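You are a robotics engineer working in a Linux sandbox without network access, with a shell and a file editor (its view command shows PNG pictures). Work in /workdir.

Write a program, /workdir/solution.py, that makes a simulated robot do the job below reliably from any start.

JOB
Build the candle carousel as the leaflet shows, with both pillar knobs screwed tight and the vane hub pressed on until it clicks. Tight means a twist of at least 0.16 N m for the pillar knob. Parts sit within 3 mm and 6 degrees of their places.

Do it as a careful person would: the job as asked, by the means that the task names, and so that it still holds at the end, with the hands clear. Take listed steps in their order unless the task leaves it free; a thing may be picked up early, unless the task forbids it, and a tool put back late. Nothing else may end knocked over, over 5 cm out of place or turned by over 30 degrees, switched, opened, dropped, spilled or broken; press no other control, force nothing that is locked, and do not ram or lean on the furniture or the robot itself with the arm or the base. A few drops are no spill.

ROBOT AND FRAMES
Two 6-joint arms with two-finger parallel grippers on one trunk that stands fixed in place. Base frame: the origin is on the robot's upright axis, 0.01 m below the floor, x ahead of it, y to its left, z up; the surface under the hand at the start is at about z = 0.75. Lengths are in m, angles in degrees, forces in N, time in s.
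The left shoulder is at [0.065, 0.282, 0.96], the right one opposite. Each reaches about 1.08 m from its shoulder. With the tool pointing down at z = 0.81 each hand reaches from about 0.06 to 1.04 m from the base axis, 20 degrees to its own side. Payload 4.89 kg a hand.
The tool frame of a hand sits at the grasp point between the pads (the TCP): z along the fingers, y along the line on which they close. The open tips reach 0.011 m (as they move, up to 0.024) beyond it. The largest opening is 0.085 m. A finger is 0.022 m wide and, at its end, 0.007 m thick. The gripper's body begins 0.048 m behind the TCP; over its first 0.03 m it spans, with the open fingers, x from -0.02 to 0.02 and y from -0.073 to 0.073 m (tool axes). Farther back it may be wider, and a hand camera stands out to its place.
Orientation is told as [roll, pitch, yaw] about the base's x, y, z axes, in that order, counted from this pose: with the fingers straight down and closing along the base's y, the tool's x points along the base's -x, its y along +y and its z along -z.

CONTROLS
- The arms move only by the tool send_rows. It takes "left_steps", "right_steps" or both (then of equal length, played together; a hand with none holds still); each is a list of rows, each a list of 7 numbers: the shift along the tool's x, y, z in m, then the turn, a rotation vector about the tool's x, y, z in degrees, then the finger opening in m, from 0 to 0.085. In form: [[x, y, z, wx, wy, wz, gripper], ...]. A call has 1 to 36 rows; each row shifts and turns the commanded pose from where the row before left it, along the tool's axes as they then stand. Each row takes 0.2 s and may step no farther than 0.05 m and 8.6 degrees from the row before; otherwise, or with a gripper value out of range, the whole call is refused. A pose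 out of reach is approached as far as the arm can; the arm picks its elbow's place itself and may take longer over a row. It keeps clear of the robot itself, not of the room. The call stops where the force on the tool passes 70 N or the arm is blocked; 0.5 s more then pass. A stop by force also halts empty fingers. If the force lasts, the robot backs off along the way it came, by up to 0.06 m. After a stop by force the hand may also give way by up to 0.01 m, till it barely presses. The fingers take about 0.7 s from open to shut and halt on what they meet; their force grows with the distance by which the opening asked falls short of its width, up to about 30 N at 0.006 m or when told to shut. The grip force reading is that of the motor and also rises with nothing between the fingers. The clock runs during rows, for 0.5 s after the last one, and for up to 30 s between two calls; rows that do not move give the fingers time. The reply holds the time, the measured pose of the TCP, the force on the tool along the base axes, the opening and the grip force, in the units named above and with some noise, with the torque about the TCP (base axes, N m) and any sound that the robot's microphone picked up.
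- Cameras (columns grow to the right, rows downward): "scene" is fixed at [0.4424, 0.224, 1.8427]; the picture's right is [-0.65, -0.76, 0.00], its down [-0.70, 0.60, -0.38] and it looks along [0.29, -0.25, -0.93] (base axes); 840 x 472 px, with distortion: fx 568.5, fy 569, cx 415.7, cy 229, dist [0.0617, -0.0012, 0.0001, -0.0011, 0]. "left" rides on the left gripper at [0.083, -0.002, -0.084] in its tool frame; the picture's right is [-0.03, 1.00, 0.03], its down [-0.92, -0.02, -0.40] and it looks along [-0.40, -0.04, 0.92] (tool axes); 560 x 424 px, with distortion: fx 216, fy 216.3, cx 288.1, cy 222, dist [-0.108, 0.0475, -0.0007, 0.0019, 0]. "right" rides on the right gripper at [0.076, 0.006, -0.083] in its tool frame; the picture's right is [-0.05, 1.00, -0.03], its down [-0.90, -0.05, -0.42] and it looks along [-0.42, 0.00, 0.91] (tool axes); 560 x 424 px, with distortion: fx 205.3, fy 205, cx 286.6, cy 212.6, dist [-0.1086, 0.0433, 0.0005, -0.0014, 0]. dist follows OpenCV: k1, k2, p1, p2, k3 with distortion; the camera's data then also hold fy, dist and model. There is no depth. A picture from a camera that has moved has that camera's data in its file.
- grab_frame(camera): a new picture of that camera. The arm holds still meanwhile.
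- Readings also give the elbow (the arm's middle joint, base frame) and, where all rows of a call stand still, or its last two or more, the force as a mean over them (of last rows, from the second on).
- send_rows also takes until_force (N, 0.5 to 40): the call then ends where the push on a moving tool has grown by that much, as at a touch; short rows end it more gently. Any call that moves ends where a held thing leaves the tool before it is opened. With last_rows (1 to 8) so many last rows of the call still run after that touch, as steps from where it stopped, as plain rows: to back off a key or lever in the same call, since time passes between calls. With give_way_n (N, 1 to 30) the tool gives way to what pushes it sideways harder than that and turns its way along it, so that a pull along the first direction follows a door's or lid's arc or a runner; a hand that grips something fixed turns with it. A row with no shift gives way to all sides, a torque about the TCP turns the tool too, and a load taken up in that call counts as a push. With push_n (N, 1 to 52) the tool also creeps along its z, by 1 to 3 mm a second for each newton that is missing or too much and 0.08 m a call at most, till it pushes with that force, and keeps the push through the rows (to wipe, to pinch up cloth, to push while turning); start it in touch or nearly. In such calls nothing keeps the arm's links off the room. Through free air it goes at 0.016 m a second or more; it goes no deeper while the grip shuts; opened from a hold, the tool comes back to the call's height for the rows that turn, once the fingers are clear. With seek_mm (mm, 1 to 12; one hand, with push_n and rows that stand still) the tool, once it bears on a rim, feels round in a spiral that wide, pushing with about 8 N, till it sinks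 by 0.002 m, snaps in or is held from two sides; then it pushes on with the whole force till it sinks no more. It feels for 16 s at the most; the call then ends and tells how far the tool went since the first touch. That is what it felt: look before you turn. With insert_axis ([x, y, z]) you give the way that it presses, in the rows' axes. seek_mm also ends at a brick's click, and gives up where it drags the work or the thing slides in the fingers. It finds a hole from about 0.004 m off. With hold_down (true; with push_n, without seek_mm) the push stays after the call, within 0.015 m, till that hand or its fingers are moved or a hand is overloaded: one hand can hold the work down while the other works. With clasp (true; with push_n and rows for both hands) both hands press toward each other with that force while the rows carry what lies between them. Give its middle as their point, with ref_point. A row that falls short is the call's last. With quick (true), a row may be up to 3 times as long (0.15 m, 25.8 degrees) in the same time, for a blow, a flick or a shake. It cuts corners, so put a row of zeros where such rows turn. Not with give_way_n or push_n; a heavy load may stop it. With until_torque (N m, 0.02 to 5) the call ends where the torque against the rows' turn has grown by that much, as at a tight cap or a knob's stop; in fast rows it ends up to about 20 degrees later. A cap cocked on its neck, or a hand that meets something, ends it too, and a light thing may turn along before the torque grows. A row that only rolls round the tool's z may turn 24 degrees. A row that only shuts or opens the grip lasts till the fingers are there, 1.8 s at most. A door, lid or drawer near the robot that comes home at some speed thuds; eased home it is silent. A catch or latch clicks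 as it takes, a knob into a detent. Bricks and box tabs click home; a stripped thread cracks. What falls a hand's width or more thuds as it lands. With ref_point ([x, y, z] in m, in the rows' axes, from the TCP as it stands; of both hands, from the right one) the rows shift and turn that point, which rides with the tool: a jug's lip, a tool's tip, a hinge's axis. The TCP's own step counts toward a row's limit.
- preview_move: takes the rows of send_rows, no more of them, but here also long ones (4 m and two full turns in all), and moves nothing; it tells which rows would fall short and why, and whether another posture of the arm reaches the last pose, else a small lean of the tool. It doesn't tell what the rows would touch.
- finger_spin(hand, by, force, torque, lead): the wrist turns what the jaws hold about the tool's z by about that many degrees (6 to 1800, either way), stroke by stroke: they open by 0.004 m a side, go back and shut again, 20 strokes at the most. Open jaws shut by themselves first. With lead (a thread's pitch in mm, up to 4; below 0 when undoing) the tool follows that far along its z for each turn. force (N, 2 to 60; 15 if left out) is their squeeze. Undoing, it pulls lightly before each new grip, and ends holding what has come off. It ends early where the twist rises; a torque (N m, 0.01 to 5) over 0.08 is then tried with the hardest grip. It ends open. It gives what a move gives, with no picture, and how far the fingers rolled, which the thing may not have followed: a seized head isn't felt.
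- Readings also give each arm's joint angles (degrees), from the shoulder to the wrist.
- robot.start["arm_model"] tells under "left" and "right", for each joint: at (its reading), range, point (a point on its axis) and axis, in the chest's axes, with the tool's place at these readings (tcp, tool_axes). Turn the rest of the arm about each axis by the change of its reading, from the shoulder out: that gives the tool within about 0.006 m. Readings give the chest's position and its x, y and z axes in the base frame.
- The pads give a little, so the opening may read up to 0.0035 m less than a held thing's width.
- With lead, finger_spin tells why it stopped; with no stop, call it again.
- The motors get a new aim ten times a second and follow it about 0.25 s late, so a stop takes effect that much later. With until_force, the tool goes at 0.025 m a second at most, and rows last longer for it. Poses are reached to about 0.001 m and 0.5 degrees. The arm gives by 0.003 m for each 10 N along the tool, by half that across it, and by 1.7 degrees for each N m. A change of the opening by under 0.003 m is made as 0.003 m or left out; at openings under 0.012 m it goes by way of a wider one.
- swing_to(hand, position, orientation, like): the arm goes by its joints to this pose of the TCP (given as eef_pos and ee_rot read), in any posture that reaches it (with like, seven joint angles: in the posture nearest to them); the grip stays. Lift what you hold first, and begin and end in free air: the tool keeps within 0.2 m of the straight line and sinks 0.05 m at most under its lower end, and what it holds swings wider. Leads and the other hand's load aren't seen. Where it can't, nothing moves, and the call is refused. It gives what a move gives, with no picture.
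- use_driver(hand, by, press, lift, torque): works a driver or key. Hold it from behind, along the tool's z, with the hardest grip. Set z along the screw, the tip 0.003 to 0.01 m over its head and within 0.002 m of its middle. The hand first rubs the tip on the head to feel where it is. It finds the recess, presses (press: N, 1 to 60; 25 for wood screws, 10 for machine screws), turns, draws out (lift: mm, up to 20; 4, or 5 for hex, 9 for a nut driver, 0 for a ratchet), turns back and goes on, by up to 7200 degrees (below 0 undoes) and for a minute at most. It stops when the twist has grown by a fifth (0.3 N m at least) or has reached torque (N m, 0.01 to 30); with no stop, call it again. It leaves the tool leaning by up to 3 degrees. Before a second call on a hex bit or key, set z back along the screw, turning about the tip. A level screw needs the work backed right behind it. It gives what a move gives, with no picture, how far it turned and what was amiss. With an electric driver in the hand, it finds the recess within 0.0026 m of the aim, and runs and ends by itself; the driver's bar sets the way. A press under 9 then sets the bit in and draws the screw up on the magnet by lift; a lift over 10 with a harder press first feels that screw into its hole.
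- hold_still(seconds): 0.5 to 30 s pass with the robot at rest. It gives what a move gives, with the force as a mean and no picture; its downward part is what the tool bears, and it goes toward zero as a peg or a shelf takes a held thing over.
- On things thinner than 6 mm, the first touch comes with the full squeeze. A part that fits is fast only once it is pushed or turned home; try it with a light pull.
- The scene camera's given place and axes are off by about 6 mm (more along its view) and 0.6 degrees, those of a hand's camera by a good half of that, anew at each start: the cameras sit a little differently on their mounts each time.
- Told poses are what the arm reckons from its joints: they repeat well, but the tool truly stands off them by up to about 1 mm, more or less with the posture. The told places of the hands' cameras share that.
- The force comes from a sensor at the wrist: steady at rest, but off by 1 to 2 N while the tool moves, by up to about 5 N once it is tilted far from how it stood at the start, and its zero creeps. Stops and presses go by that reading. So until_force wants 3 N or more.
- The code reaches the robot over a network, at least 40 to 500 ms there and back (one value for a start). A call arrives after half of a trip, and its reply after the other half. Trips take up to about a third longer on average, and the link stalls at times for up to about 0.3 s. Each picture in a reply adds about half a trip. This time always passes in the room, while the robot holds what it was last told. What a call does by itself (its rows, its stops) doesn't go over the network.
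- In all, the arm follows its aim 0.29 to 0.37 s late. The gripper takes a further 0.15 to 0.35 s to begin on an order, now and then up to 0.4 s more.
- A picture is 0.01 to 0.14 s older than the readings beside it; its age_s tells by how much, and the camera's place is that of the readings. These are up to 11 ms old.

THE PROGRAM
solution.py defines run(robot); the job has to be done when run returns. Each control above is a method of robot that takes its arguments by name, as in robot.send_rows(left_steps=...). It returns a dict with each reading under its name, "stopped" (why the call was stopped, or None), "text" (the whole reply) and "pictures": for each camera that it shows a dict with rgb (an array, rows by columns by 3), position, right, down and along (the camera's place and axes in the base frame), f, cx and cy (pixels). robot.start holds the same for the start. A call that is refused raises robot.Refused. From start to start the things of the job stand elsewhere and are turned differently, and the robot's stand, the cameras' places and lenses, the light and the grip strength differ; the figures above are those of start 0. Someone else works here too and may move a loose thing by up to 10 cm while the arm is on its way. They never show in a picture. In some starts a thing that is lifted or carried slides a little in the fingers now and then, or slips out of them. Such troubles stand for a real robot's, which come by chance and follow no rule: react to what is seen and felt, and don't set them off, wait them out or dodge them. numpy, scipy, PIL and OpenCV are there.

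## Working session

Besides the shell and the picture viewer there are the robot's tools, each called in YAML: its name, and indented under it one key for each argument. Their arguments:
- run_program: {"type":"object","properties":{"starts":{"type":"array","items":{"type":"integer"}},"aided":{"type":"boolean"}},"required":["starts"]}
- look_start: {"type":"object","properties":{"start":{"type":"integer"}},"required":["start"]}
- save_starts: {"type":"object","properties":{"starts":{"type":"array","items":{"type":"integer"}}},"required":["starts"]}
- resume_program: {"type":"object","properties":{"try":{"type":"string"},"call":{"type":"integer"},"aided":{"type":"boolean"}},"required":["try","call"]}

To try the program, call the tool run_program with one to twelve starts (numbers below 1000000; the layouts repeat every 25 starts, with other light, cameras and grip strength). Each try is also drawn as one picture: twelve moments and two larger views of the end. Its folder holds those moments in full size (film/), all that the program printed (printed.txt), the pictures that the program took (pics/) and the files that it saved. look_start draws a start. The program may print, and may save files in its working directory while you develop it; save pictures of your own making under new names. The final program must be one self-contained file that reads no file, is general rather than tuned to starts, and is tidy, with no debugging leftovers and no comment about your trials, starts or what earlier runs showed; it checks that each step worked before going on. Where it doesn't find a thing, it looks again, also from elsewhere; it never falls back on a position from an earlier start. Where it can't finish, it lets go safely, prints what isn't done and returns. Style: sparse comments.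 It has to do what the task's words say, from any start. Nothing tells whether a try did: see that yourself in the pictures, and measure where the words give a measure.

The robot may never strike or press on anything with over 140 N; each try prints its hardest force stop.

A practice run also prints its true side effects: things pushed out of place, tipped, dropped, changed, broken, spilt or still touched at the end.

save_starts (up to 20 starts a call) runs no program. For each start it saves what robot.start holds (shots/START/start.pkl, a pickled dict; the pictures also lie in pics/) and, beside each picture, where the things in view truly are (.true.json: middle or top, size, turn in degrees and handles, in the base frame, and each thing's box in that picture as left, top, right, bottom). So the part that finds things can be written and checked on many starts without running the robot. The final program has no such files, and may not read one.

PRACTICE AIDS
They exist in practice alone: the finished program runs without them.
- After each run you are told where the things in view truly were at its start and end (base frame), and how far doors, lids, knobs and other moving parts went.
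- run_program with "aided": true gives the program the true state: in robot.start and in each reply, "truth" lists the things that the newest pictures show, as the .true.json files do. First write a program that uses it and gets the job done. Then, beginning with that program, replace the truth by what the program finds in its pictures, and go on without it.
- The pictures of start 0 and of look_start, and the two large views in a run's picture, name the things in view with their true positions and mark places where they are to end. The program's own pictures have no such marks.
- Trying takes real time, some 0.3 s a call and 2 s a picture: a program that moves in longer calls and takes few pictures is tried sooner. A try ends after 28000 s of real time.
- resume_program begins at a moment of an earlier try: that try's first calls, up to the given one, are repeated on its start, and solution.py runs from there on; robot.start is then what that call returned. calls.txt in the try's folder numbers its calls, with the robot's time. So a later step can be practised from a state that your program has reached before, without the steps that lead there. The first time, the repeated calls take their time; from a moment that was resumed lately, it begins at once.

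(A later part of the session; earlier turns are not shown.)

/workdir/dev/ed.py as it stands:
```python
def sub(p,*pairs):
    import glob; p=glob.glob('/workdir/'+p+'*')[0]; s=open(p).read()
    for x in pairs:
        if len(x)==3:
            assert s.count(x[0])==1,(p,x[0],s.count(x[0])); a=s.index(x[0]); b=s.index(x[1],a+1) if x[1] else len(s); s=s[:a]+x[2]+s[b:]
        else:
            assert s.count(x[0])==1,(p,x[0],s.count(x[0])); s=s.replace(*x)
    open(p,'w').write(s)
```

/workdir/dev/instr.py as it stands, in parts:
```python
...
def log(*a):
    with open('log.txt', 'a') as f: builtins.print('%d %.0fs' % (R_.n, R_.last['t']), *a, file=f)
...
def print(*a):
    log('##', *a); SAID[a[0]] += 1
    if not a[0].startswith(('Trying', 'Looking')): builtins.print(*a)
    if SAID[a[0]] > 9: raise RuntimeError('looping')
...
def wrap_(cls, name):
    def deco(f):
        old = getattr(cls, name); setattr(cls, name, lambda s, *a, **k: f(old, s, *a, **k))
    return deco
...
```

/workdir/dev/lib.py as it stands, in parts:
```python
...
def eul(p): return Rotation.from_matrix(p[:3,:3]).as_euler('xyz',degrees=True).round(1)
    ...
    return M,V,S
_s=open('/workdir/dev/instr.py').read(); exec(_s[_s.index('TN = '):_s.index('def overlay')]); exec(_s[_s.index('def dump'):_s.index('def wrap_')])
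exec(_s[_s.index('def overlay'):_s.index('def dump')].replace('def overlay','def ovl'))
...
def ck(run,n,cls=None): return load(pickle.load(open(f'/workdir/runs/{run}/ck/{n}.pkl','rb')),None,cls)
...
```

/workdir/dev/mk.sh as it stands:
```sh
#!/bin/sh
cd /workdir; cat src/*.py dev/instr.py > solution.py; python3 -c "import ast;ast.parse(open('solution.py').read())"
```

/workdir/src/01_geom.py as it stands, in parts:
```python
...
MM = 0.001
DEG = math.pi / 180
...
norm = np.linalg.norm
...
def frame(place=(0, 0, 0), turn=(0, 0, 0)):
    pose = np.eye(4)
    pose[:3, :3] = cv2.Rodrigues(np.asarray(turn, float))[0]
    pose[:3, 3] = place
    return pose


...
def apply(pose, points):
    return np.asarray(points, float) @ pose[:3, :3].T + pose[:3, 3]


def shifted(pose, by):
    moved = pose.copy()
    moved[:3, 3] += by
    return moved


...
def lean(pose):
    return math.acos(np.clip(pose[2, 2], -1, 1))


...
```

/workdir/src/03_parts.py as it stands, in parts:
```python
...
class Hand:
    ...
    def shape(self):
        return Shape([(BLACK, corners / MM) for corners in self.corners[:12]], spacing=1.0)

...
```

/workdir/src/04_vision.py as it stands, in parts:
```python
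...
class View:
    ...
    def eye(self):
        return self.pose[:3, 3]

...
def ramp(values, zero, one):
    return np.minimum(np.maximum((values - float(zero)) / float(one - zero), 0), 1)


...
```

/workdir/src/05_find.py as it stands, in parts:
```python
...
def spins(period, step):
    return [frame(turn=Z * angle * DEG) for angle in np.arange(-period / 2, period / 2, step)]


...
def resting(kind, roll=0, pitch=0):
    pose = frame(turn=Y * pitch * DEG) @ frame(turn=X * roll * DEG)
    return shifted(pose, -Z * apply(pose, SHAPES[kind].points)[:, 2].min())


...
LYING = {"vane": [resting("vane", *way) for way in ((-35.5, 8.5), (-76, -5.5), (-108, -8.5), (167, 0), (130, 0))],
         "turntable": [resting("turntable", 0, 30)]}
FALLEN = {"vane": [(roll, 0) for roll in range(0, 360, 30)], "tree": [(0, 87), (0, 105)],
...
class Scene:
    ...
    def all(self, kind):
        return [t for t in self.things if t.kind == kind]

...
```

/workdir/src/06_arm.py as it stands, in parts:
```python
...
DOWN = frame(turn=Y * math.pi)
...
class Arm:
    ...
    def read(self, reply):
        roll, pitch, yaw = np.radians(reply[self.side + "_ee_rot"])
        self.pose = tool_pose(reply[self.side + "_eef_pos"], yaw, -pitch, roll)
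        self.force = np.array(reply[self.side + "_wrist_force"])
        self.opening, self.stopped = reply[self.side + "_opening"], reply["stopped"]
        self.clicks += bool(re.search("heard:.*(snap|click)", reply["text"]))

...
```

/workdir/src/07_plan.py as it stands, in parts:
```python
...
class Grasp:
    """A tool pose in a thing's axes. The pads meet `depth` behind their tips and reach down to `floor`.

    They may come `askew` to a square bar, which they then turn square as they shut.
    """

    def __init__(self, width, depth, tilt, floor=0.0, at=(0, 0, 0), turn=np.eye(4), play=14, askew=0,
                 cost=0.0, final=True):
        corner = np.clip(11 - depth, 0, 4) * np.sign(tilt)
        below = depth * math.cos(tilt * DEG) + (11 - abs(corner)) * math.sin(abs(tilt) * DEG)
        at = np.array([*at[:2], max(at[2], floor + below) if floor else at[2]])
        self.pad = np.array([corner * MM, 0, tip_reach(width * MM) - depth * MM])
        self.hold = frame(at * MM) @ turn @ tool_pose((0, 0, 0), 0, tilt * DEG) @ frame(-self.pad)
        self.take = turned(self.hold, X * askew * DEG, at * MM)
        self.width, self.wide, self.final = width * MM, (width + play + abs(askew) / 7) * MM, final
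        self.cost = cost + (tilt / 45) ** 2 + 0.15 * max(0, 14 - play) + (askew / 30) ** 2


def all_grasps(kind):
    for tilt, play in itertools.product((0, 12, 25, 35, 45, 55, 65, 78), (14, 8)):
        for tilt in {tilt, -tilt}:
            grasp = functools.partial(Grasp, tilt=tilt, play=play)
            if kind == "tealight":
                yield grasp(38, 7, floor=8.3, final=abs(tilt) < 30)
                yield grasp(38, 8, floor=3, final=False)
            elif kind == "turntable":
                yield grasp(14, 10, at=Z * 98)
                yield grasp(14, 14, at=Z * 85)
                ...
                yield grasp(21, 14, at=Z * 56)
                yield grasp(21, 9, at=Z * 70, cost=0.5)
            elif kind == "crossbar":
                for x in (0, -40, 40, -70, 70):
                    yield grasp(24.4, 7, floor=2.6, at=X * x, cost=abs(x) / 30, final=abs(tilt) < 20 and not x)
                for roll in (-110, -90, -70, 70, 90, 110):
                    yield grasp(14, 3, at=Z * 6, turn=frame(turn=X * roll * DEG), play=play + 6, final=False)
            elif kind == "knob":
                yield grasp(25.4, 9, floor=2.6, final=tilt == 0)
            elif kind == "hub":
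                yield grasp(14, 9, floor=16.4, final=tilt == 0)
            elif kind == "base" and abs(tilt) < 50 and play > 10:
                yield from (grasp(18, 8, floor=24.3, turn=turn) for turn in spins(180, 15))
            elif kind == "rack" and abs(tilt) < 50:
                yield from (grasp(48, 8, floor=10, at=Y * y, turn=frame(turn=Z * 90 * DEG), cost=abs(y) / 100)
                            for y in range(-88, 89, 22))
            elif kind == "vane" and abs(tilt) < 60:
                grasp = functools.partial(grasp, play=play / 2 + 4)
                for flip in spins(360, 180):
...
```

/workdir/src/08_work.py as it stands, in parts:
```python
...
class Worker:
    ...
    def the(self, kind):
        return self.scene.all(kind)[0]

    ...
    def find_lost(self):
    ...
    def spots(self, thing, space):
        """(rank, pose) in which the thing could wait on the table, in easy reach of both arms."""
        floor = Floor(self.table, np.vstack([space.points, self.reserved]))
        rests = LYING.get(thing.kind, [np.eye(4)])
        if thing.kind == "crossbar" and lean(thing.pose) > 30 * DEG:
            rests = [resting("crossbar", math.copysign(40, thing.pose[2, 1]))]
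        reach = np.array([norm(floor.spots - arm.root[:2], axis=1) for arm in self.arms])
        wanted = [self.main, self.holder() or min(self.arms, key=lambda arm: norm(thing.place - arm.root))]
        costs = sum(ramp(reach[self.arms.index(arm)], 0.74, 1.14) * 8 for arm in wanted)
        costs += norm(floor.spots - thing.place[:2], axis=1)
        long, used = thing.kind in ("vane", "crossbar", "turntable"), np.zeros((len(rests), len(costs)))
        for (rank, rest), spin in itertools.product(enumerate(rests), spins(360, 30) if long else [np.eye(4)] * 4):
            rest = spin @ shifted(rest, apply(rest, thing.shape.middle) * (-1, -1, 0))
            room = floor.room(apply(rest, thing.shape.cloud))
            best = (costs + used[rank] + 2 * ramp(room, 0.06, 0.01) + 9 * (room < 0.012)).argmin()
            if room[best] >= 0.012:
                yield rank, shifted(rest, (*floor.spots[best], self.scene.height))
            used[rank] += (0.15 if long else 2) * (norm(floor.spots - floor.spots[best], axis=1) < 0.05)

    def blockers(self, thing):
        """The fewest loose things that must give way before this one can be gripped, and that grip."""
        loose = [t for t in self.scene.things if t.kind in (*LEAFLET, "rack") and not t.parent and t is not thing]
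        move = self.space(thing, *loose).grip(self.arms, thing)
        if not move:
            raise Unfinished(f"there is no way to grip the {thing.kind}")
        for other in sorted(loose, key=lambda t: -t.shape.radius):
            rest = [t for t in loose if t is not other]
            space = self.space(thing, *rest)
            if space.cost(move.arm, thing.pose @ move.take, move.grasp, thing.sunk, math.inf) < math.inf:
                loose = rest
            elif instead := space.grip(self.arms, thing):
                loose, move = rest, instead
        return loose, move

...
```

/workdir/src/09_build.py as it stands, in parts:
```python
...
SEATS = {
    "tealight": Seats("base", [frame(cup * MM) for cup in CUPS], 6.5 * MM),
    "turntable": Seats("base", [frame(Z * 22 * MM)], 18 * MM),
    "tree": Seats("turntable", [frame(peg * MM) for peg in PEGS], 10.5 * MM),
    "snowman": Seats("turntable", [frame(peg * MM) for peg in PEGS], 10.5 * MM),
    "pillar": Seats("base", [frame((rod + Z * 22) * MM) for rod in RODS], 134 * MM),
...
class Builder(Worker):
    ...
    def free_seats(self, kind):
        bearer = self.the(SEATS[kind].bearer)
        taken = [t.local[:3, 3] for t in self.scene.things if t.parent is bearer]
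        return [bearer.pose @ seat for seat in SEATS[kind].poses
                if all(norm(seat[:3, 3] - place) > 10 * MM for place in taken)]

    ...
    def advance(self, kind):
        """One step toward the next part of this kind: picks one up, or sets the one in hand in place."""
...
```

View /workdir/tmp/a.png

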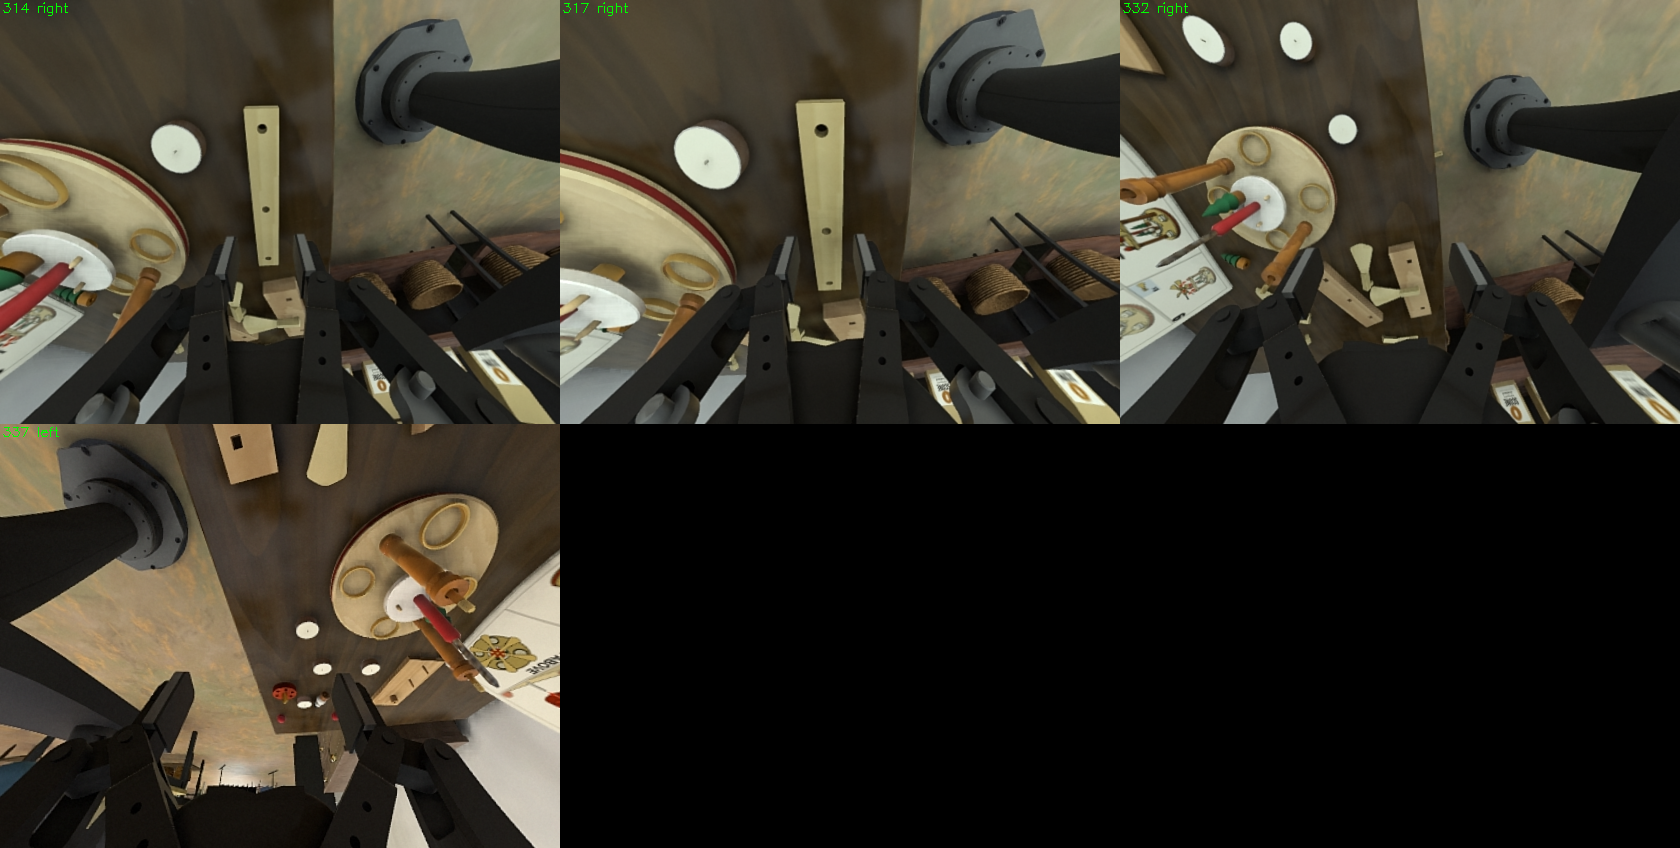

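```bash
cd /workdir && cat > /tmp/e.py <<'EOF'
import sys; sys.path.insert(0,'/workdir/dev')
from ed import sub
sub('src/07',
('''    They may come `askew` to a square bar, which they then turn square as they shut.
''','''    They may come `askew` to a square bar, which they then turn square as they shut. A tilted pad bears toward
    its lower corner, which is the other one if the thing is `lying`.
'''),
('''                 cost=0.0, final=True):
        corner = np.clip(11 - depth, 0, 4) * np.sign(tilt)
''','''                 lying=False, cost=0.0, final=True):
        corner = np.clip(11 - depth, 0, 4) * np.sign(-tilt if lying else tilt) * (abs(tilt) < 90)
'''),
('''(width + play + abs(askew) / 7) * MM, final
        self.cost = cost + (tilt / 45) ** 2 +''','''(width + play + abs(askew) / 7) * MM, final and not lying
        self.cost = cost + (2 if lying else (tilt / 45) ** 2) +'''),
('''def all_grasps(kind):
''','''WAISTS = {"tree": [(24.8, 17.5)], "snowman": [(24.2, 25)], "pillar": [(21, 56), (21, 76)]}


def all_grasps(kind):
    for (width, height), tilt, way in itertools.product(WAISTS.get(kind, []), (90, 75, 62, 55, 48, 40, 33), (1, -1)):
        yield from (Grasp(width, 7, tilt * way, at=Z * height, play=play, lying=True) for play in (14, 8))
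'''),
('''                yield grasp(25.4, 9, floor=2.6, final=tilt == 0)
''','''                yield grasp(25.4, 9, floor=2.6, final=tilt == 0)
                yield grasp(25.4, 4, at=Z * 11, cost=2, final=False)
'''))
sub('src/05',
('''         "turntable": [resting("turntable", 0, 30)]}''','''         "turntable": [resting("turntable", 0, 30)],
         **{kind: [np.eye(4), resting(kind, 0, 90)] for kind in ("tree", "snowman", "pillar", "knob")}}'''))
sub('src/08',
('''        long, used = thing.kind in ("vane", "crossbar", "turntable"), np.zeros((len(rests), len(costs)))
''','''    def blockers''','''        for rank, rest in enumerate(rests):
            long, used = thing.kind == "crossbar" or lean(rest) > DEG, np.zeros(len(costs))
            for spin in spins(360, 30) if long else [np.eye(4)] * 4:
                pose = spin @ shifted(rest, apply(rest, thing.shape.middle) * (-1, -1, 0))
                room = floor.room(apply(pose, thing.shape.cloud))
                best = (costs + used + 2 * ramp(room, 0.06, 0.01) + 9 * (room < 0.012)).argmin()
                if room[best] >= 0.012:
                    yield rank, shifted(pose, (*floor.spots[best], self.scene.height))
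                used += (0.15 if long else 2) * (norm(floor.spots - floor.spots[best], axis=1) < 0.05)

'''))
EOF
python3 /tmp/e.py; cat > dev/tlie.py <<'EOF'
exec(open('/workdir/dev/lib.py').read())
class Stop(Exception): pass
class D(Builder):
    def pick(s,m):
        t=m.thing; print('   pick',t.kind,m.arm.side,eul(t.pose@m.take@DOWN).round(),'cost%.1f'%m.cost,'->',(m.goal[:3,3]*1e3).round(),'lean%.0f'%(lean(m.goal)/DEG),eul(m.goal@m.hold@DOWN).round(),'%.0fs'%(time.time()-s.t0),flush=True)
        if any(norm(m.goal[:3,3]-p[:3,3])<.004 for p in s.free_seats(t.kind)): raise Stop
        t.pose=shifted(m.goal,-Z*5*MM); t.sunk=.018
    def turn_rotor(s,r,a): r.local=r.local@frame(turn=Z*a)
    def set_down(s,*a): pass
C={'a':('047_start126',236,'snowman',[980.6,-342,747.8],[6.5,86.1,-7.9]),
'b':('047_start128',263,'snowman',[741.6,-277.4,749.5],[-78.1,81.2,117.4]),
'c':('047_start128',293,'pillar',[805.2,-160.3,750.4],[-90.8,62.1,-57.6]),
'd':('047_start129',283,'snowman',[1107.1,-138.2,754.1],[-81.2,86.7,45.4]),
'e':('047_start129',431,'pillar',[679.9,457.8,753.9],[-90.4,89.1,29.7]),
'f':('047_start132',102,'tree',[664.1,-399.4,762.1],[-155.2,80.5,138]),
'g':('047_start132',167,'snowman',[600.9,-584.1,759.4],[-78.7,83.2,-20.9]),
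'h':('047_start137',248,'snowman',[785.1,-415.7,751.9],[82.3,74,-14.3]),
'i':('047_start139',139,'tree',[954,64.3,753.4],[-158.7,82,173.1]),
'j':('047_start139',212,'snowman',[731,-358.7,749.4],[-75.2,80,169.2]),
'k':('047_start126',434,'knob',[790.4,-335.4,750.4],[0,90,40])}
for key in sys.argv[1]:
    run,n,kind,p,e=C[key]
    n=max(k for k in (int(f[:-4]) for f in os.listdir(f'/workdir/runs/{run}/ck') if f[0].isdigit()) if k<n)
    B=ck(run,n,D); t=[t for t in B.scene.all(kind) if t.lost][0]
    for x in B.scene.things: x.lost=False
    t.sunk=.018; t.pose=frame(np.array(p)*MM,Rotation.from_euler('xyz',e,degrees=True).as_rotvec())
    print(key,run,kind,p,'head',(t.pose[:3,2]).round(2),'base',(B.the('base').place*1e3).round())
    try:
        for k in range(7): B.t0=time.time(); B.advance(kind)
    except Stop: pass
    except Unfinished as e: print('   ',e,'%.0fs'%(time.time()-B.t0))
EOF
nproc; for k in ab cd ef gh ij k; do python3 dev/tlie.py $k > tmp/lie_$k.txt 2>&1 & done; wait; cat tmp/lie_*.txt | sed -E 's/ +/ /g'
```

```text
2
a 047_start126 snowman [980.6, -342, 747.8] head [ 0.97 -0.25 0.07] base [ 868. -139. 738.]
 there is no way to grip the snowman 3s
b 047_start128 snowman [741.6, -277.4, 749.5] head [-0.96 -0.27 0.03] base [802. 1. 739.]
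 pick tealight right [ 0. -0. -75.] cost0.2 -> [ 831. -329. 744.] lean0 [-0. -0. 0.] 14s
 pick snowman right [ -0. -33. 16.] cost3.3 -> [ 751. -409. 744.] lean0 [ 0. 55. -60.] 10s
 pick snowman right [ 0. -35. -9.] cost0.9 -> [775. -8. 789.] lean3 [ 1. -38. 18.] 0s
c 047_start128 pillar [805.2, -160.3, 750.4] head [ 0.84 0.55 -0.01] base [802. 1. 739.]
 pick pillar right [ -0. -35. -0.] cost1.4 -> [819. -71. 761.] lean0 [ 0. -35. 29.] 1s
d 047_start129 snowman [1107.1, -138.2, 754.1] head [-0.6 0.8 0.01] base [679. 168. 743.]
 there is no way to grip the snowman 3s
/workdir/src/09_build.py:219: UserWarning: Gimbal lock detected. Setting third angle to zero since it is not possible to uniquely determine all angles.
 return self.set_down(arm, move[1]) if arm else self.pick(move)
e 047_start129 pillar [679.9, 457.8, 753.9] head [-0.5 0.87 -0. ] base [681. 168. 743.]
 pick pillar left [ 0. -0. -60.] cost2.9 -> [562. 278. 748.] lean0 [-30. 90. 0.] 10s
 pick pillar left [ 0. -35. -1.] cost1.3 -> [639. 229. 765.] lean0 [ 0. -35. -26.] 0s
f 047_start132 tree [664.1, -399.4, 762.1] head [ 0.38 -0.91 -0.15] base [ 857. -326. 748.]
 pick tree right [ -0. -25. 15.] cost2.2 -> [ 855. -353. 799.] lean0 [ 0. -25. 99.] 13s
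g 047_start132 snowman [600.9, -584.1, 759.4] head [0.53 0.85 0.02] base [ 857. -326. 748.]
 pick snowman right [ 0. -27. -122.] cost3.1 -> [ 597. -585. 753.] lean0 [ 0. 62. -30.] 13s
 pick snowman right [ -0. -25. -37.] cost1.1 -> [ 859. -301. 800.] lean2 [ 0. -23. -80.] 0s
h 047_start137 snowman [785.1, -415.7, 751.9] head [-0.12 -0.99 0.04] base [ 821. -115. 741.]
 pick snowman right [ 0. -26. 83.] cost3.1 -> [ 659. -508. 746.] lean0 [ -0. 62. -75.] 10s
 pick snowman right [ 0. -25. -14.] cost1.0 -> [ 794. -118. 792.] lean2 [ -2. -24. 24.] 0s
i 047_start139 tree [954, 64.3, 753.4] head [ 0.87 -0.47 -0.13] base [833. -58. 739.]
 pick tree right [ 0. -25. -15.] cost2.1 -> [811. -75. 790.] lean0 [ -0. -25. 22.] 7s
j 047_start139 snowman [731, -358.7, 749.4] head [-0.43 -0.9 0.04] base [833. -58. 739.]
 pick snowman right [ -0. -26. 65.] cost3.4 -> [ 693. -478. 744.] lean0 [ 0. 62. -60.] 15s
 pick snowman right [ -0. -25. -25.] cost1.1 -> [808. -68. 790.] lean2 [ 2. -26. 32.] 0s
k 047_start126 knob [790.4, -335.4, 750.4] head [0.77 0.64 0. ] base [ 866. -139. 738.]
 pick knob right [ -0. 0. -15.] cost0.9 -> [840. -70. 889.] lean0 [ 0. -0. 6.] 0s
```

```bash
cd /workdir && sed -i "s/    for x in B.scene.things: x.lost=False/    B.scene.things=[x for x in B.scene.things if x is t or x.kind!=kind or x.parent]\n    for x in B.scene.things: x.lost=False/; s/'base',(B.the('base').place\*1e3).round())/'base',(B.the('base').place*1e3).round(),'leaf',[((l.place*1e3).round(),eul(l.pose)[2]) for l in B.scene.all('leaflet')])/" dev/tlie.py; rm tmp/lie_*; for k in acf dik; do python3 dev/tlie.py $k > tmp/lie_$k.txt 2>&1 & done; wait; cat tmp/lie_*.txt | sed -E 's/ +/ /g' | grep -v -e Warn -e return
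```

```text
a 047_start126 snowman [980.6, -342, 747.8] head [ 0.97 -0.25 0.07] base [ 868. -139. 738.] leaf [(array([1072., -132., 739.]), np.float64(2.5))]
 there is no way to grip the snowman 1s
c 047_start128 pillar [805.2, -160.3, 750.4] head [ 0.84 0.55 -0.01] base [802. 1. 739.] leaf [(array([1092., 41., 740.]), np.float64(5.6))]
 there is no way to grip the pillar 1s
f 047_start132 tree [664.1, -399.4, 762.1] head [ 0.38 -0.91 -0.15] base [ 857. -326. 748.] leaf [(array([1013., -279., 749.]), np.float64(-12.4))]
 pick tree right [ 0. 9. -67.] cost2.9 -> [ 647. -385. 766.] lean90 [-0. -0. -0.] 44s
 pick tree right [ 0. -0. 0.] cost2.4 -> [ 561. -620. 766.] lean90 [-0. 0. 30.] 37s
 pick tree right [ -0. -28. -150.] cost3.5 -> [ 597. -605. 753.] lean0 [-0. 62. -0.] 11s
 pick tree right [ 0. -25. -34.] cost2.2 -> [ 855. -353. 799.] lean0 [ 0. -25. 99.] 2s
d 047_start129 snowman [1107.1, -138.2, 754.1] head [-0.6 0.8 0.01] base [679. 168. 743.] leaf [(array([1005., 249., 743.]), np.float64(15.9))]
 there is no way to grip the snowman 1s
i 047_start139 tree [954, 64.3, 753.4] head [ 0.87 -0.47 -0.13] base [833. -58. 739.] leaf [(array([1022., -81., 741.]), np.float64(-5.0))]
 there is no way to grip the tree 1s
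k 047_start126 knob [790.4, -335.4, 750.4] head [0.77 0.64 0. ] base [ 866. -139. 738.] leaf [(array([1072., -132., 739.]), np.float64(2.5))]
 pick knob right [15. 12. 43.] cost8.0 -> [ 649. -186. 755.] lean90 [ 0. 12. 120.] 3s
 pick knob right [ -0. -35. -60.] cost5.0 -> [ 654. -236. 743.] lean0 [ 0. 55. -30.] 2s
 pick knob right [ 0. -0. -0.] cost0.9 -> [840. -70. 889.] lean0 [-0. -0. 6.] 0s
```

```bash
cd /workdir && cat > /tmp/e.py <<'EOF'
import sys; sys.path.insert(0,'/workdir/dev')
from ed import sub
sub('src/07',
('''    for (width, height), tilt, way in itertools.product(WAISTS.get(kind, []), (90, 75, 62, 55, 48, 40, 33), (1, -1)):
        yield from (Grasp(width, 7, tilt * way, at=Z * height, play=play, lying=True) for play in (14, 8))
''','''    for (width, height), play, way in itertools.product(WAISTS.get(kind, []), (14, 8), (1, -1)):
        for tilt in (90, 75, 62, 55, 48, 40, 33, 105, 120, 135):
            yield Grasp(width, 7, tilt * way, at=Z * height, play=play, lying=True)
'''),
("np.sign(-tilt if lying else tilt) * (abs(tilt) < 90)","np.sign(tilt * (abs(tilt) - 90) if lying else tilt)"))
sub('src/08',
("    def find_lost(self):\n","    def find_lost(self, seats):\n        \"\"\"Looks for what is not where it was thought to be. A part may also have fallen into one of its seats.\"\"\"\n"),
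("[thing.pose], 0.72)","[thing.pose, *seats(thing.kind)], 0.72)"))
sub('src/09',
("self.find_lost()","self.find_lost(self.free_seats)"),
('''        bearer = self.the(SEATS[kind].bearer)
        taken =''','''        if kind not in SEATS:
            return []
        bearer = self.the(SEATS[kind].bearer)
        taken ='''))
sub('dev/instr',
('''    @wrap_(Worker, 'find_lost')
    def _(old, s):''','''    @wrap_(Worker, 'find_lost')
    def _(old, s, *a):'''),
("if t.lost]; old(s)","if t.lost]; old(s, *a)"),
('''    @wrap_(Worker, 'feel_table')''','''    @wrap_(Worker, 'drive')
    def _(old, s, arm, legs, *a):
        if arm.held and s.table is not None:
            P = np.array([(p @ arm.held.local)[:3, 3] for leg in [[arm.aim]] + legs for p in leg])
            log('  carry', arm.held.kind, 'minx-edge %.0f' % ((P[:, 0].min() - s.table[:, 0].min()) / MM), 'ends %.0f' % ((P[[0, -1], 0].min() - s.table[:, 0].min()) / MM), 'top %.0f' % ((P[:, 2].max() - s.scene.height) / MM), 'legs', len(legs))
        old(s, arm, legs, *a)
    @wrap_(Worker, 'feel_table')'''))
EOF
python3 /tmp/e.py; rm tmp/lie_*; for k in ad i; do python3 dev/tlie.py $k > tmp/lie_$k.txt 2>&1 & done; wait; cat tmp/lie_*.txt | sed -E 's/ +/ /g' | grep -v -e Warn -e return
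```

```text
a 047_start126 snowman [980.6, -342, 747.8] head [ 0.97 -0.25 0.07] base [ 868. -139. 738.] leaf [(array([1072., -132., 739.]), np.float64(2.5))]
 pick snowman right [ -0. -19. -14.] cost2.9 -> [ 644. -196. 755.] lean90 [ -0. -15. 90.] 33s
 pick snowman right [ 0. -28. -90.] cost3.0 -> [ 644. -246. 743.] lean0 [ 0. 62. -45.] 7s
 pick snowman right [ -0. -25. 0.] cost1.0 -> [ 841. -138. 789.] lean2 [ 2. -24. -5.] 0s
d 047_start129 snowman [1107.1, -138.2, 754.1] head [-0.6 0.8 0.01] base [679. 168. 743.] leaf [(array([1005., 249., 743.]), np.float64(15.9))]
 there is no way to grip the snowman 1s
i 047_start139 tree [954, 64.3, 753.4] head [ 0.87 -0.47 -0.13] base [833. -58. 739.] leaf [(array([1022., -81., 741.]), np.float64(-5.0))]
 pick tree left [ 0. -22. -28.] cost2.8 -> [ 613. -198. 756.] lean90 [ -0. -30. -0.] 30s
 pick tree right [ 0. 50. 0.] cost3.0 -> [ 683. -478. 744.] lean0 [ 0. -40. -15.] 11s
 pick tree right [ 0. -25. -18.] cost2.0 -> [811. -75. 790.] lean0 [ -0. -25. 22.] 1s
```

```bash
cd /workdir && sh dev/mk.sh && cat dev/x6.py >> solution.py && sed -i "s/^LEAFLET\[:\] = .*/LEAFLET[:] = ['turntable', 'tree', 'snowman', 'pillar']/" solution.py && tail -32 solution.py | head -3; df -h /workdir | tail -1
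```

```text
    except Exception: log(traceback.format_exc()); builtins.print(traceback.format_exc().split('\n')[-2])
    builtins.print(*[f'{k[14:-1]} x{n};' for k, n in SAID.items() if k.startswith('Trying')])
    import resource; log('END cpu%.0f mem%.0f' % (time.process_time(), resource.getrusage(0).ru_maxrss / 1e3))
/dev/vda        252G  9.1G   73G  12% /
```

run_program:
  starts: [126,128,129,132,137,139]
  aided: true

```text
start 126: the program ran to its end; ended at 1123 s after 527 calls; force stops 0; side effects: none; picture: runs/048_start126/film.png
truly, at the start (base frame, m): carousel base middle [0.923, -0.108, 0.816], turned 94.0 degrees; turntable middle [0.967, -0.54, 0.829], turned -46.0 degrees; snowman middle [0.97, -0.285, 0.768], turned -66.0 degrees; fir tree middle [0.648, -0.119, 0.768], turned 30.0 degrees; fir tree middle [0.927, -0.286, 0.768], turned -176.0 degrees; pillar middle [0.916, -0.383, 0.806], turned -89.0 degrees; pillar middle [0.91, -0.429, 0.806], turned 34.0 degrees; crossbar middle [0.732, -0.08, 0.744], turned 86.0 degrees; vane middle [0.7, 0.304, 0.745], turned 56.0 degrees; vane middle [0.624, 0.091, 0.745], turned 80.0 degrees; vane middle [0.72, 0.112, 0.745], turned 82.0 degrees; vane middle [0.818, 0.317, 0.745], turned 28.0 degrees; vane middle [0.817, 0.111, 0.76], turned -18.0 degrees; vane middle [0.795, 0.042, 0.76], turned -18.0 degrees; cream tealight middle [0.691, -0.551, 0.746], turned -20.0 degrees; cream tealight middle [0.682, -0.375, 0.746], turned -118.0 degrees
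truly, at the end (base frame, m): carousel base middle [0.864, -0.136, 0.816], turned 109.0 degrees; turntable middle [0.859, -0.136, 0.839], turned -49.0 degrees; snowman middle [0.84, -0.154, 0.819], turned 170.0 degrees; fir tree middle [0.855, -0.109, 0.82], turned -64.0 degrees; fir tree middle [0.983, -0.343, 0.748], turned -121.0 degrees; pillar middle [0.888, -0.206, 0.816], turned -166.0 degrees; pillar middle [0.84, -0.066, 0.816], turned -8.0 degrees; crossbar middle [0.732, -0.08, 0.744], turned 86.0 degrees; vane middle [0.7, 0.304, 0.745], turned 56.0 degrees; vane middle [0.624, 0.091, 0.745], turned 80.0 degrees; vane middle [0.72, 0.112, 0.745], turned 82.0 degrees; vane middle [0.818, 0.317, 0.745], turned 28.0 degrees; vane middle [0.817, 0.111, 0.76], turned -18.0 degrees; vane middle [0.795, 0.042, 0.76], turned -18.0 degrees; cream tealight middle [0.691, -0.551, 0.746], turned -20.0 degrees; cream tealight middle [0.682, -0.375, 0.746], turned -118.0 degrees
FAILED tree there is no way to grip the tree
The carousel is built.
the tree was let fall x1; the snowman was let fall x1; the fingers met something beside the snowman x4; the pillar was let fall x1; something has been moved x1;

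start 128: the program ran to its end; ended at 983 s after 541 calls; force stops 0; side effects: none; picture: runs/048_start128/film.png
truly, at the start (base frame, m): carousel base middle [0.868, 0.055, 0.817], turned -99.0 degrees; turntable middle [0.995, -0.383, 0.818], turned -154.0 degrees; snowman middle [0.849, -0.38, 0.769], turned -89.0 degrees; fir tree middle [0.779, -0.145, 0.769], turned 62.0 degrees; fir tree middle [0.881, -0.258, 0.769], turned 108.0 degrees; pillar middle [0.943, -0.132, 0.807], turned -75.0 degrees; pillar middle [0.941, -0.181, 0.807], turned -157.0 degrees; crossbar middle [0.704, -0.022, 0.745], turned -78.0 degrees; vane middle [0.692, 0.318, 0.761], turned -7.0 degrees; vane middle [0.684, 0.246, 0.761], turned -7.0 degrees; vane middle [0.676, 0.175, 0.761], turned -7.0 degrees; vane middle [0.897, 0.376, 0.746], turned -103.0 degrees; vane middle [0.983, 0.239, 0.746], turned -122.0 degrees; vane middle [0.681, 0.421, 0.746], turned -160.0 degrees; cream tealight middle [0.661, 0.093, 0.747], turned -98.0 degrees; cream tealight middle [0.695, -0.174, 0.747], turned -73.0 degrees
truly, at the end (base frame, m): carousel base middle [0.801, 0.002, 0.817], turned -76.0 degrees; turntable middle [0.803, -0.001, 0.84], turned 127.0 degrees; snowman middle [0.778, -0.012, 0.821], turned -72.0 degrees; fir tree middle [0.824, -0.02, 0.82], turned -53.0 degrees; fir tree middle [0.824, 0.015, 0.821], turned -9.0 degrees; pillar middle [0.784, 0.073, 0.817], turned -25.0 degrees; pillar middle [0.819, -0.07, 0.817], turned -128.0 degrees; crossbar middle [0.711, -0.108, 0.745], turned -60.0 degrees; vane middle [0.692, 0.318, 0.761], turned -7.0 degrees; vane middle [0.684, 0.246, 0.761], turned -7.0 degrees; vane middle [0.676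, 0.175, 0.761], turned -7.0 degrees; vane middle [0.897, 0.376, 0.746], turned -103.0 degrees; vane middle [0.983, 0.239, 0.746], turned -122.0 degrees; vane middle [0.681, 0.421, 0.746], turned -160.0 degrees; cream tealight middle [0.661, 0.093, 0.747], turned -98.0 degrees; cream tealight middle [0.695, -0.174, 0.747], turned -73.0 degrees
The carousel is built.
the tree was let fall x1; the snowman was let fall x1; the pillar was let fall x1; the pillar slipped out of the fingers x1;

start 129: the program ran to its end; ended at 691 s after 365 calls; force stops 0; side effects: none; picture: runs/048_start129/film.png
truly, at the start (base frame, m): carousel base middle [0.751, 0.225, 0.82], turned -63.0 degrees; turntable middle [0.899, -0.082, 0.833], turned -102.0 degrees; snowman middle [1.029, -0.049, 0.772], turned 7.0 degrees; fir tree middle [0.753, 0.048, 0.772], turned 153.0 degrees; fir tree middle [0.936, 0.224, 0.772], turned -89.0 degrees; pillar middle [0.899, 0.07, 0.81], turned 172.0 degrees; pillar middle [0.912, 0.027, 0.81], turned 64.0 degrees; crossbar middle [0.566, 0.226, 0.748], turned -72.0 degrees; vane middle [0.541, 0.614, 0.749], turned 142.0 degrees; vane middle [0.58, 0.441, 0.765], turned 9.0 degrees; vane middle [0.657, 0.387, 0.749], turned 34.0 degrees; vane middle [0.797, 0.616, 0.749], turned 108.0 degrees; vane middle [0.744, 0.508, 0.765], turned 23.0 degrees; vane middle [0.885, 0.439, 0.749], turned -33.0 degrees; cream tealight middle [0.696, -0.15, 0.75], turned 29.0 degrees; cream tealight middle [0.816, -0.079, 0.75], turned 60.0 degrees
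truly, at the end (base frame, m): carousel base middle [0.672, 0.189, 0.82], turned -36.0 degrees; turntable middle [0.672, 0.192, 0.843], turned -128.0 degrees; snowman middle [1.021, -0.065, 0.755], turned 43.0 degrees; fir tree middle [0.651, 0.208, 0.824], turned 3.0 degrees; fir tree middle [0.697, 0.202, 0.824], turned 82.0 degrees; pillar middle [0.613, 0.233, 0.82], turned -119.0 degrees; pillar middle [0.733, 0.145, 0.82], turned 89.0 degrees; crossbar middle [0.813, -0.142, 0.748], turned -30.0 degrees; vane middle [0.541, 0.614, 0.749], turned 142.0 degrees; vane middle [0.58, 0.441, 0.765], turned 9.0 degrees; vane middle [0.657, 0.387, 0.749], turned 34.0 degrees; vane middle [0.797, 0.616, 0.749], turned 108.0 degrees; vane middle [0.744, 0.508, 0.765], turned 23.0 degrees; vane middle [0.885, 0.439, 0.749], turned -33.0 degrees; cream tealight middle [0.696, -0.15, 0.75], turned 29.0 degrees; cream tealight middle [0.816, -0.079, 0.75], turned 60.0 degrees
FAILED snowman there is no way to grip the snowman
The carousel is built.
the tree was let fall x1; the snowman was let fall x1; the pillar was let fall x1; the base has been moved x1;

start 132: the program ran to its end; ended at 866 s after 443 calls; force stops 0; side effects: none; picture: runs/048_start132/film.png
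truly, at the start (base frame, m): carousel base middle [0.857, -0.326, 0.825], turned 174.0 degrees; turntable middle [0.857, -0.644, 0.826], turned -27.0 degrees; snowman middle [0.577, -0.419, 0.777], turned -158.0 degrees; fir tree middle [0.639, -0.378, 0.777], turned -12.0 degrees; fir tree middle [0.671, -0.672, 0.777], turned 17.0 degrees; pillar middle [0.763, -0.464, 0.815], turned 59.0 degrees; pillar middle [0.761, -0.504, 0.815], turned -7.0 degrees; crossbar middle [0.605, -0.207, 0.753], turned 104.0 degrees; vane middle [0.805, 0.158, 0.754], turned 179.0 degrees; vane middle [0.701, -0.255, 0.754], turned -95.0 degrees; vane middle [0.756, 0.037, 0.754], turned 71.0 degrees; vane middle [1.016, 0.026, 0.754], turned -104.0 degrees; vane middle [0.855, -0.172, 0.754], turned 148.0 degrees; vane middle [0.953, -0.118, 0.754], turned -29.0 degrees; cream tealight middle [0.571, -0.496, 0.755], turned 166.0 degrees; cream tealight middle [0.576, -0.334, 0.755], turned -106.0 degrees
truly, at the end (base frame, m): carousel base middle [0.857, -0.327, 0.825], turned 173.0 degrees; turntable middle [0.857, -0.327, 0.848], turned -130.0 degrees; snowman middle [0.853, -0.353, 0.829], turned -103.0 degrees; fir tree middle [0.882, -0.318, 0.829], turned 58.0 degrees; fir tree middle [0.836, -0.31, 0.829], turned -23.0 degrees; pillar middle [0.93, -0.335, 0.825], turned 105.0 degrees; pillar middle [0.783, -0.318, 0.825], turned 33.0 degrees; crossbar middle [0.605, -0.206, 0.753], turned 104.0 degrees; vane middle [0.805, 0.158, 0.754], turned 179.0 degrees; vane middle [0.701, -0.255, 0.754], turned -95.0 degrees; vane middle [0.756, 0.037, 0.754], turned 71.0 degrees; vane middle [1.016, 0.026, 0.754], turned -104.0 degrees; vane middle [0.855, -0.172, 0.754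], turned 148.0 degrees; vane middle [0.953, -0.118, 0.754], turned -29.0 degrees; cream tealight middle [0.571, -0.496, 0.755], turned 166.0 degrees; cream tealight middle [0.576, -0.334, 0.755], turned -106.0 degrees
The carousel is built.
the tree was let fall x1; the snowman was let fall x1; the pillar was let fall x1;

start 137: the program ran to its end; ended at 811 s after 459 calls; force stops 0; side effects: none; picture: runs/048_start137/film.png
truly, at the start (base frame, m): carousel base middle [0.823, -0.115, 0.819], turned -74.0 degrees; turntable middle [0.865, -0.513, 0.82], turned -12.0 degrees; snowman middle [0.756, -0.496, 0.771], turned -62.0 degrees; fir tree middle [1.026, -0.023, 0.771], turned -8.0 degrees; fir tree middle [0.634, -0.508, 0.771], turned -100.0 degrees; pillar middle [0.868, -0.278, 0.809], turned -127.0 degrees; pillar middle [0.868, -0.322, 0.809], turned -38.0 degrees; crossbar middle [0.637, -0.161, 0.747], turned 81.0 degrees; vane middle [0.733, 0.089, 0.747], turned 70.0 degrees; vane middle [0.618, 0.112, 0.752], turned -87.0 degrees; vane middle [0.817, 0.34, 0.747], turned 178.0 degrees; vane middle [0.98, 0.282, 0.747], turned 130.0 degrees; vane middle [0.867, 0.113, 0.763], turned -17.0 degrees; vane middle [0.845, 0.044, 0.763], turned -17.0 degrees; cream tealight middle [0.647, -0.322, 0.749], turned 70.0 degrees; cream tealight middle [0.741, -0.285, 0.749], turned 121.0 degrees
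truly, at the end (base frame, m): carousel base middle [0.822, -0.114, 0.819], turned -74.0 degrees; turntable middle [0.82, -0.112, 0.842], turned -168.0 degrees; snowman middle [0.801, -0.13, 0.823], turned 74.0 degrees; fir tree middle [0.815, -0.086, 0.822], turned -130.0 degrees; fir tree middle [0.846, -0.12, 0.824], turned 114.0 degrees; pillar middle [0.842, -0.185, 0.819], turned 53.0 degrees; pillar middle [0.802, -0.043, 0.819], turned -81.0 degrees; crossbar middle [0.637, -0.161, 0.747], turned 81.0 degrees; vane middle [0.733, 0.089, 0.747], turned 70.0 degrees; vane middle [0.618, 0.112, 0.752], turned -87.0 degrees; vane middle [0.817, 0.34, 0.747], turned 178.0 degrees; vane middle [0.98, 0.282, 0.747], turned 130.0 degrees; vane middle [0.867, 0.113, 0.763], turned -17.0 degrees; vane middle [0.845, 0.044, 0.763], turned -17.0 degrees; cream tealight middle [0.647, -0.322, 0.749], turned 70.0 degrees; cream tealight middle [0.741, -0.285, 0.749], turned 121.0 degrees
The carousel is built.
the tree was let fall x1; the tree could not be lined up x1; the snowman was let fall x1; the pillar was let fall x1;

start 139: the program ran to its end; ended at 679 s after 366 calls; force stops 0; side effects: none; picture: runs/048_start139/film.png
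truly, at the start (base frame, m): carousel base middle [0.831, -0.042, 0.816], turned -109.0 degrees; turntable middle [0.884, -0.435, 0.829], turned -18.0 degrees; snowman middle [0.726, -0.346, 0.768], turned -45.0 degrees; fir tree middle [0.976, -0.182, 0.768], turned -177.0 degrees; fir tree middle [0.671, -0.456, 0.768], turned -126.0 degrees; pillar middle [0.926, -0.287, 0.806], turned -66.0 degrees; pillar middle [0.903, -0.322, 0.806], turned 146.0 degrees; crossbar middle [0.636, -0.055, 0.744], turned 80.0 degrees; vane middle [0.703, 0.398, 0.744], turned 145.0 degrees; vane middle [0.679, 0.188, 0.759], turned 4.0 degrees; vane middle [0.724, 0.119, 0.744], turned -97.0 degrees; vane middle [0.975, 0.369, 0.744], turned 45.0 degrees; vane middle [0.947, 0.245, 0.744], turned -8.0 degrees; vane middle [0.945, 0.167, 0.744], turned -15.0 degrees; cream tealight middle [0.675, -0.392, 0.746], turned -68.0 degrees; cream tealight middle [0.822, -0.261, 0.746], turned 167.0 degrees
truly, at the end (base frame, m): carousel base middle [0.833, -0.059, 0.816], turned -57.0 degrees; turntable middle [0.83, -0.057, 0.839], turned -60.0 degrees; snowman middle [0.808, -0.071, 0.819], turned 126.0 degrees; fir tree middle [0.987, -0.138, 0.748], turned 171.0 degrees; fir tree middle [0.83, -0.031, 0.819], turned 175.0 degrees; pillar middle [0.792, 0.003, 0.816], turned -12.0 degrees; pillar middle [0.874, -0.121, 0.816], turned -174.0 degrees; crossbar middle [0.636, -0.055, 0.744], turned 80.0 degrees; vane middle [0.703, 0.398, 0.744], turned 145.0 degrees; vane middle [0.679, 0.188, 0.759], turned 4.0 degrees; vane middle [0.724, 0.119, 0.744], turned -97.0 degrees; vane middle [0.975, 0.369, 0.744], turned 45.0 degrees; vane middle [0.947, 0.245, 0.744], turned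 -8.0 degrees; vane middle [0.945, 0.167, 0.744], turned -15.0 degrees; cream tealight middle [0.675, -0.392, 0.746], turned -68.0 degrees; cream tealight middle [0.822, -0.261, 0.746], turned 167.0 degrees
FAILED tree there is no way to grip the tree
The carousel is built.
the tree was let fall x1; the snowman was let fall x1; the pillar was let fall x1;
```

```bash
cd /workdir && for r in 126 129 139; do echo == $r; grep -E "DROP|found|FAILED|Stopped|met some" runs/048_start$r/log.txt | cut -c1-130; done; echo; grep -n -B12 -A6 "pillar slipped" runs/048_start128/log.txt | cut -c1-170 | sed -E 's/ +/ /g'
```

```text
== 126
112 208s DROP tree [ 932.6 -285.5  862.5]
134 251s found tree [ 954.  -316.3  749.8] [-161.4   84.   161.4] err[-0.3  0.6 -1.1] tilt 95.6/98
182 336s ## FAILED tree there is no way to grip the tree
209 381s DROP snowman [ 977.  -284.   888.4]
219 398s found snowman [ 936.6 -333.3  754.8] [ 47.   75.3 -24.8] err[ 0.4  1.5 -2.1] tilt 80.0/82
251 483s ## Trying again: the fingers met something beside the snowman.
261 499s found snowman [ 937.2 -333.1  754.9] [ 47.   75.3 -25.3] err[ 0.7  1.6 -1.9] tilt 80.0/82
270 543s ## Trying again: the fingers met something beside the snowman.
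280 562s found snowman [ 936.5 -333.7  755.1] [ 47.   75.3 -25.7] err[-0.2  1.  -1.7] tilt 80.0/82
289 606s ## Trying again: the fingers met something beside the snowman.
299 624s found snowman [ 936.8 -333.4  755.2] [ 47.   75.3 -25.7] err[ 0.1  1.2 -1.6] tilt 80.0/82
309 669s ## Trying again: the fingers met something beside the snowman.
319 685s found snowman [ 937.1 -333.4  755.3] [ 47.   75.3 -25.2] err[ 0.7  1.3 -1.5] tilt 80.0/82
406 898s DROP pillar [ 705.  -286.1  895. ]
417 917s found pillar [ 713.2 -304.   748.7] [ -89.9   86.2 -118.4] err[-0.6  1.3 -0.3] tilt 90.0/90
474 1020s found knob [ 771.8 -369.5  737.7] [ 0.   0.  -0.2] -
== 129
134 242s DROP tree [738.5  67.1 937.3]
149 266s found tree [737.5  65.9 742.7] [0. 0. 0.] err[-0.5 -0.1  0.7] tilt 0.0/0
240 428s DROP snowman [1032.5  -48.3  888.3]
252 452s found snowman [1000.9  -41.5  753.1] [ -82.    76.3 -131.4] err[-0.5  0.8 -1. ] tilt 88.1/87
252 452s ## FAILED snowman there is no way to grip the snowman
264 475s DROP pillar [899.4  70.2 906.2]
273 488s found pillar [899.1  69.2 754.8] [-0.   0.1  0.1] err[-0.9  0.2  0.8] tilt 0.1/0
303 544s found base [672.1 188.7 742.1] [  0.    0.  -36.2] err[ 0.1 -0.3  0.1] tilt 0.0/0
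== 139
121 225s DROP tree [ 980.8 -180.9  826.9]
132 242s found tree [ 986.7 -169.8  750.1] [-154.3   86.8  -67.5] err[ 1.4 -1.9  0.6] tilt 92.8/98
167 302s ## FAILED tree there is no way to grip the tree
195 356s DROP snowman [ 787.3 -152.2  899.2]
209 378s found snowman [ 710.  -351.1  747.6] [35.4 85.1 28. ] err[-0.3 -0.  -0.3] tilt 86.0/86
273 492s DROP pillar [ 926.3 -286.6  922.7]
288 520s found pillar [ 926.3 -287.   750.9] [ 0.1 -0.1  0. ] err[ 0.1 -0.2  0.9] tilt 0.2/0

178-396 746s DROP pillar [ 946.4 -131.8 817.8]
179-398 749s opening 23.2 force 25.7
180-398 749s ## Trying again: the pillar was let fall.
181-398 749s -- ck cpu178
182-398 749s ## Looking for the pillar.
183-411 766s found pillar [ 923.8 -147.4 764.3] [-149.2 81.9 97.9] err[-0.1 -0.5 0.6] tilt 96.9/97
184-411 766s PICK pillar right [ 923.8 -147.4 764.3] tool [ 0. 31.9 -113.2] cost 4.4 final 
185-415 775s confirm pillar True 0.64 moved [ 0.6 -0.2 0. ] err[ 0.3 -0.7 0.6] tilt 96.9/97
186-418 778s confirm pillar True 0.43 moved [-0. -0.1 0. ] err[ 0.4 -0.7 0.6] tilt 96.9/97
187-420 781s trim 0 [-0.3 0. -0.5] drift [-0.3 0. -0.5]
188-421 783s opening 20.0 force 26.1
189-422 785s send r {'until_force': 4} F [-1.5 -1.4 -1. ] g0.0 z799.0 stopped in row 5 (right hand): the held thing left the tool; the commanded pose is now the measu
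190:422 785s ## Trying again: the pillar slipped out of the fingers.
191-422 785s -- ck cpu181
192-422 785s ## Looking for the pillar.
193-432 801s found pillar [ 888.3 -251.1 751.8] [ 76. 62.4 151.1] err[ 0.1 -0.7 1. ] tilt 83.6/97
194-432 801s PICK pillar right [ 941. -181.1 751.6] tool [ -0. -35. 0.2] cost 1.4 final 
195-436 808s confirm pillar True 0.42 moved [-1.6 0.1 0. ] err[-1.6 -1. 0.6] tilt 0.0/0
196-439 812s confirm pillar True 0.43 moved [2.4 0.3 0. ] err[ 0.8 -0.7 0.6] tilt 0.0/0
```

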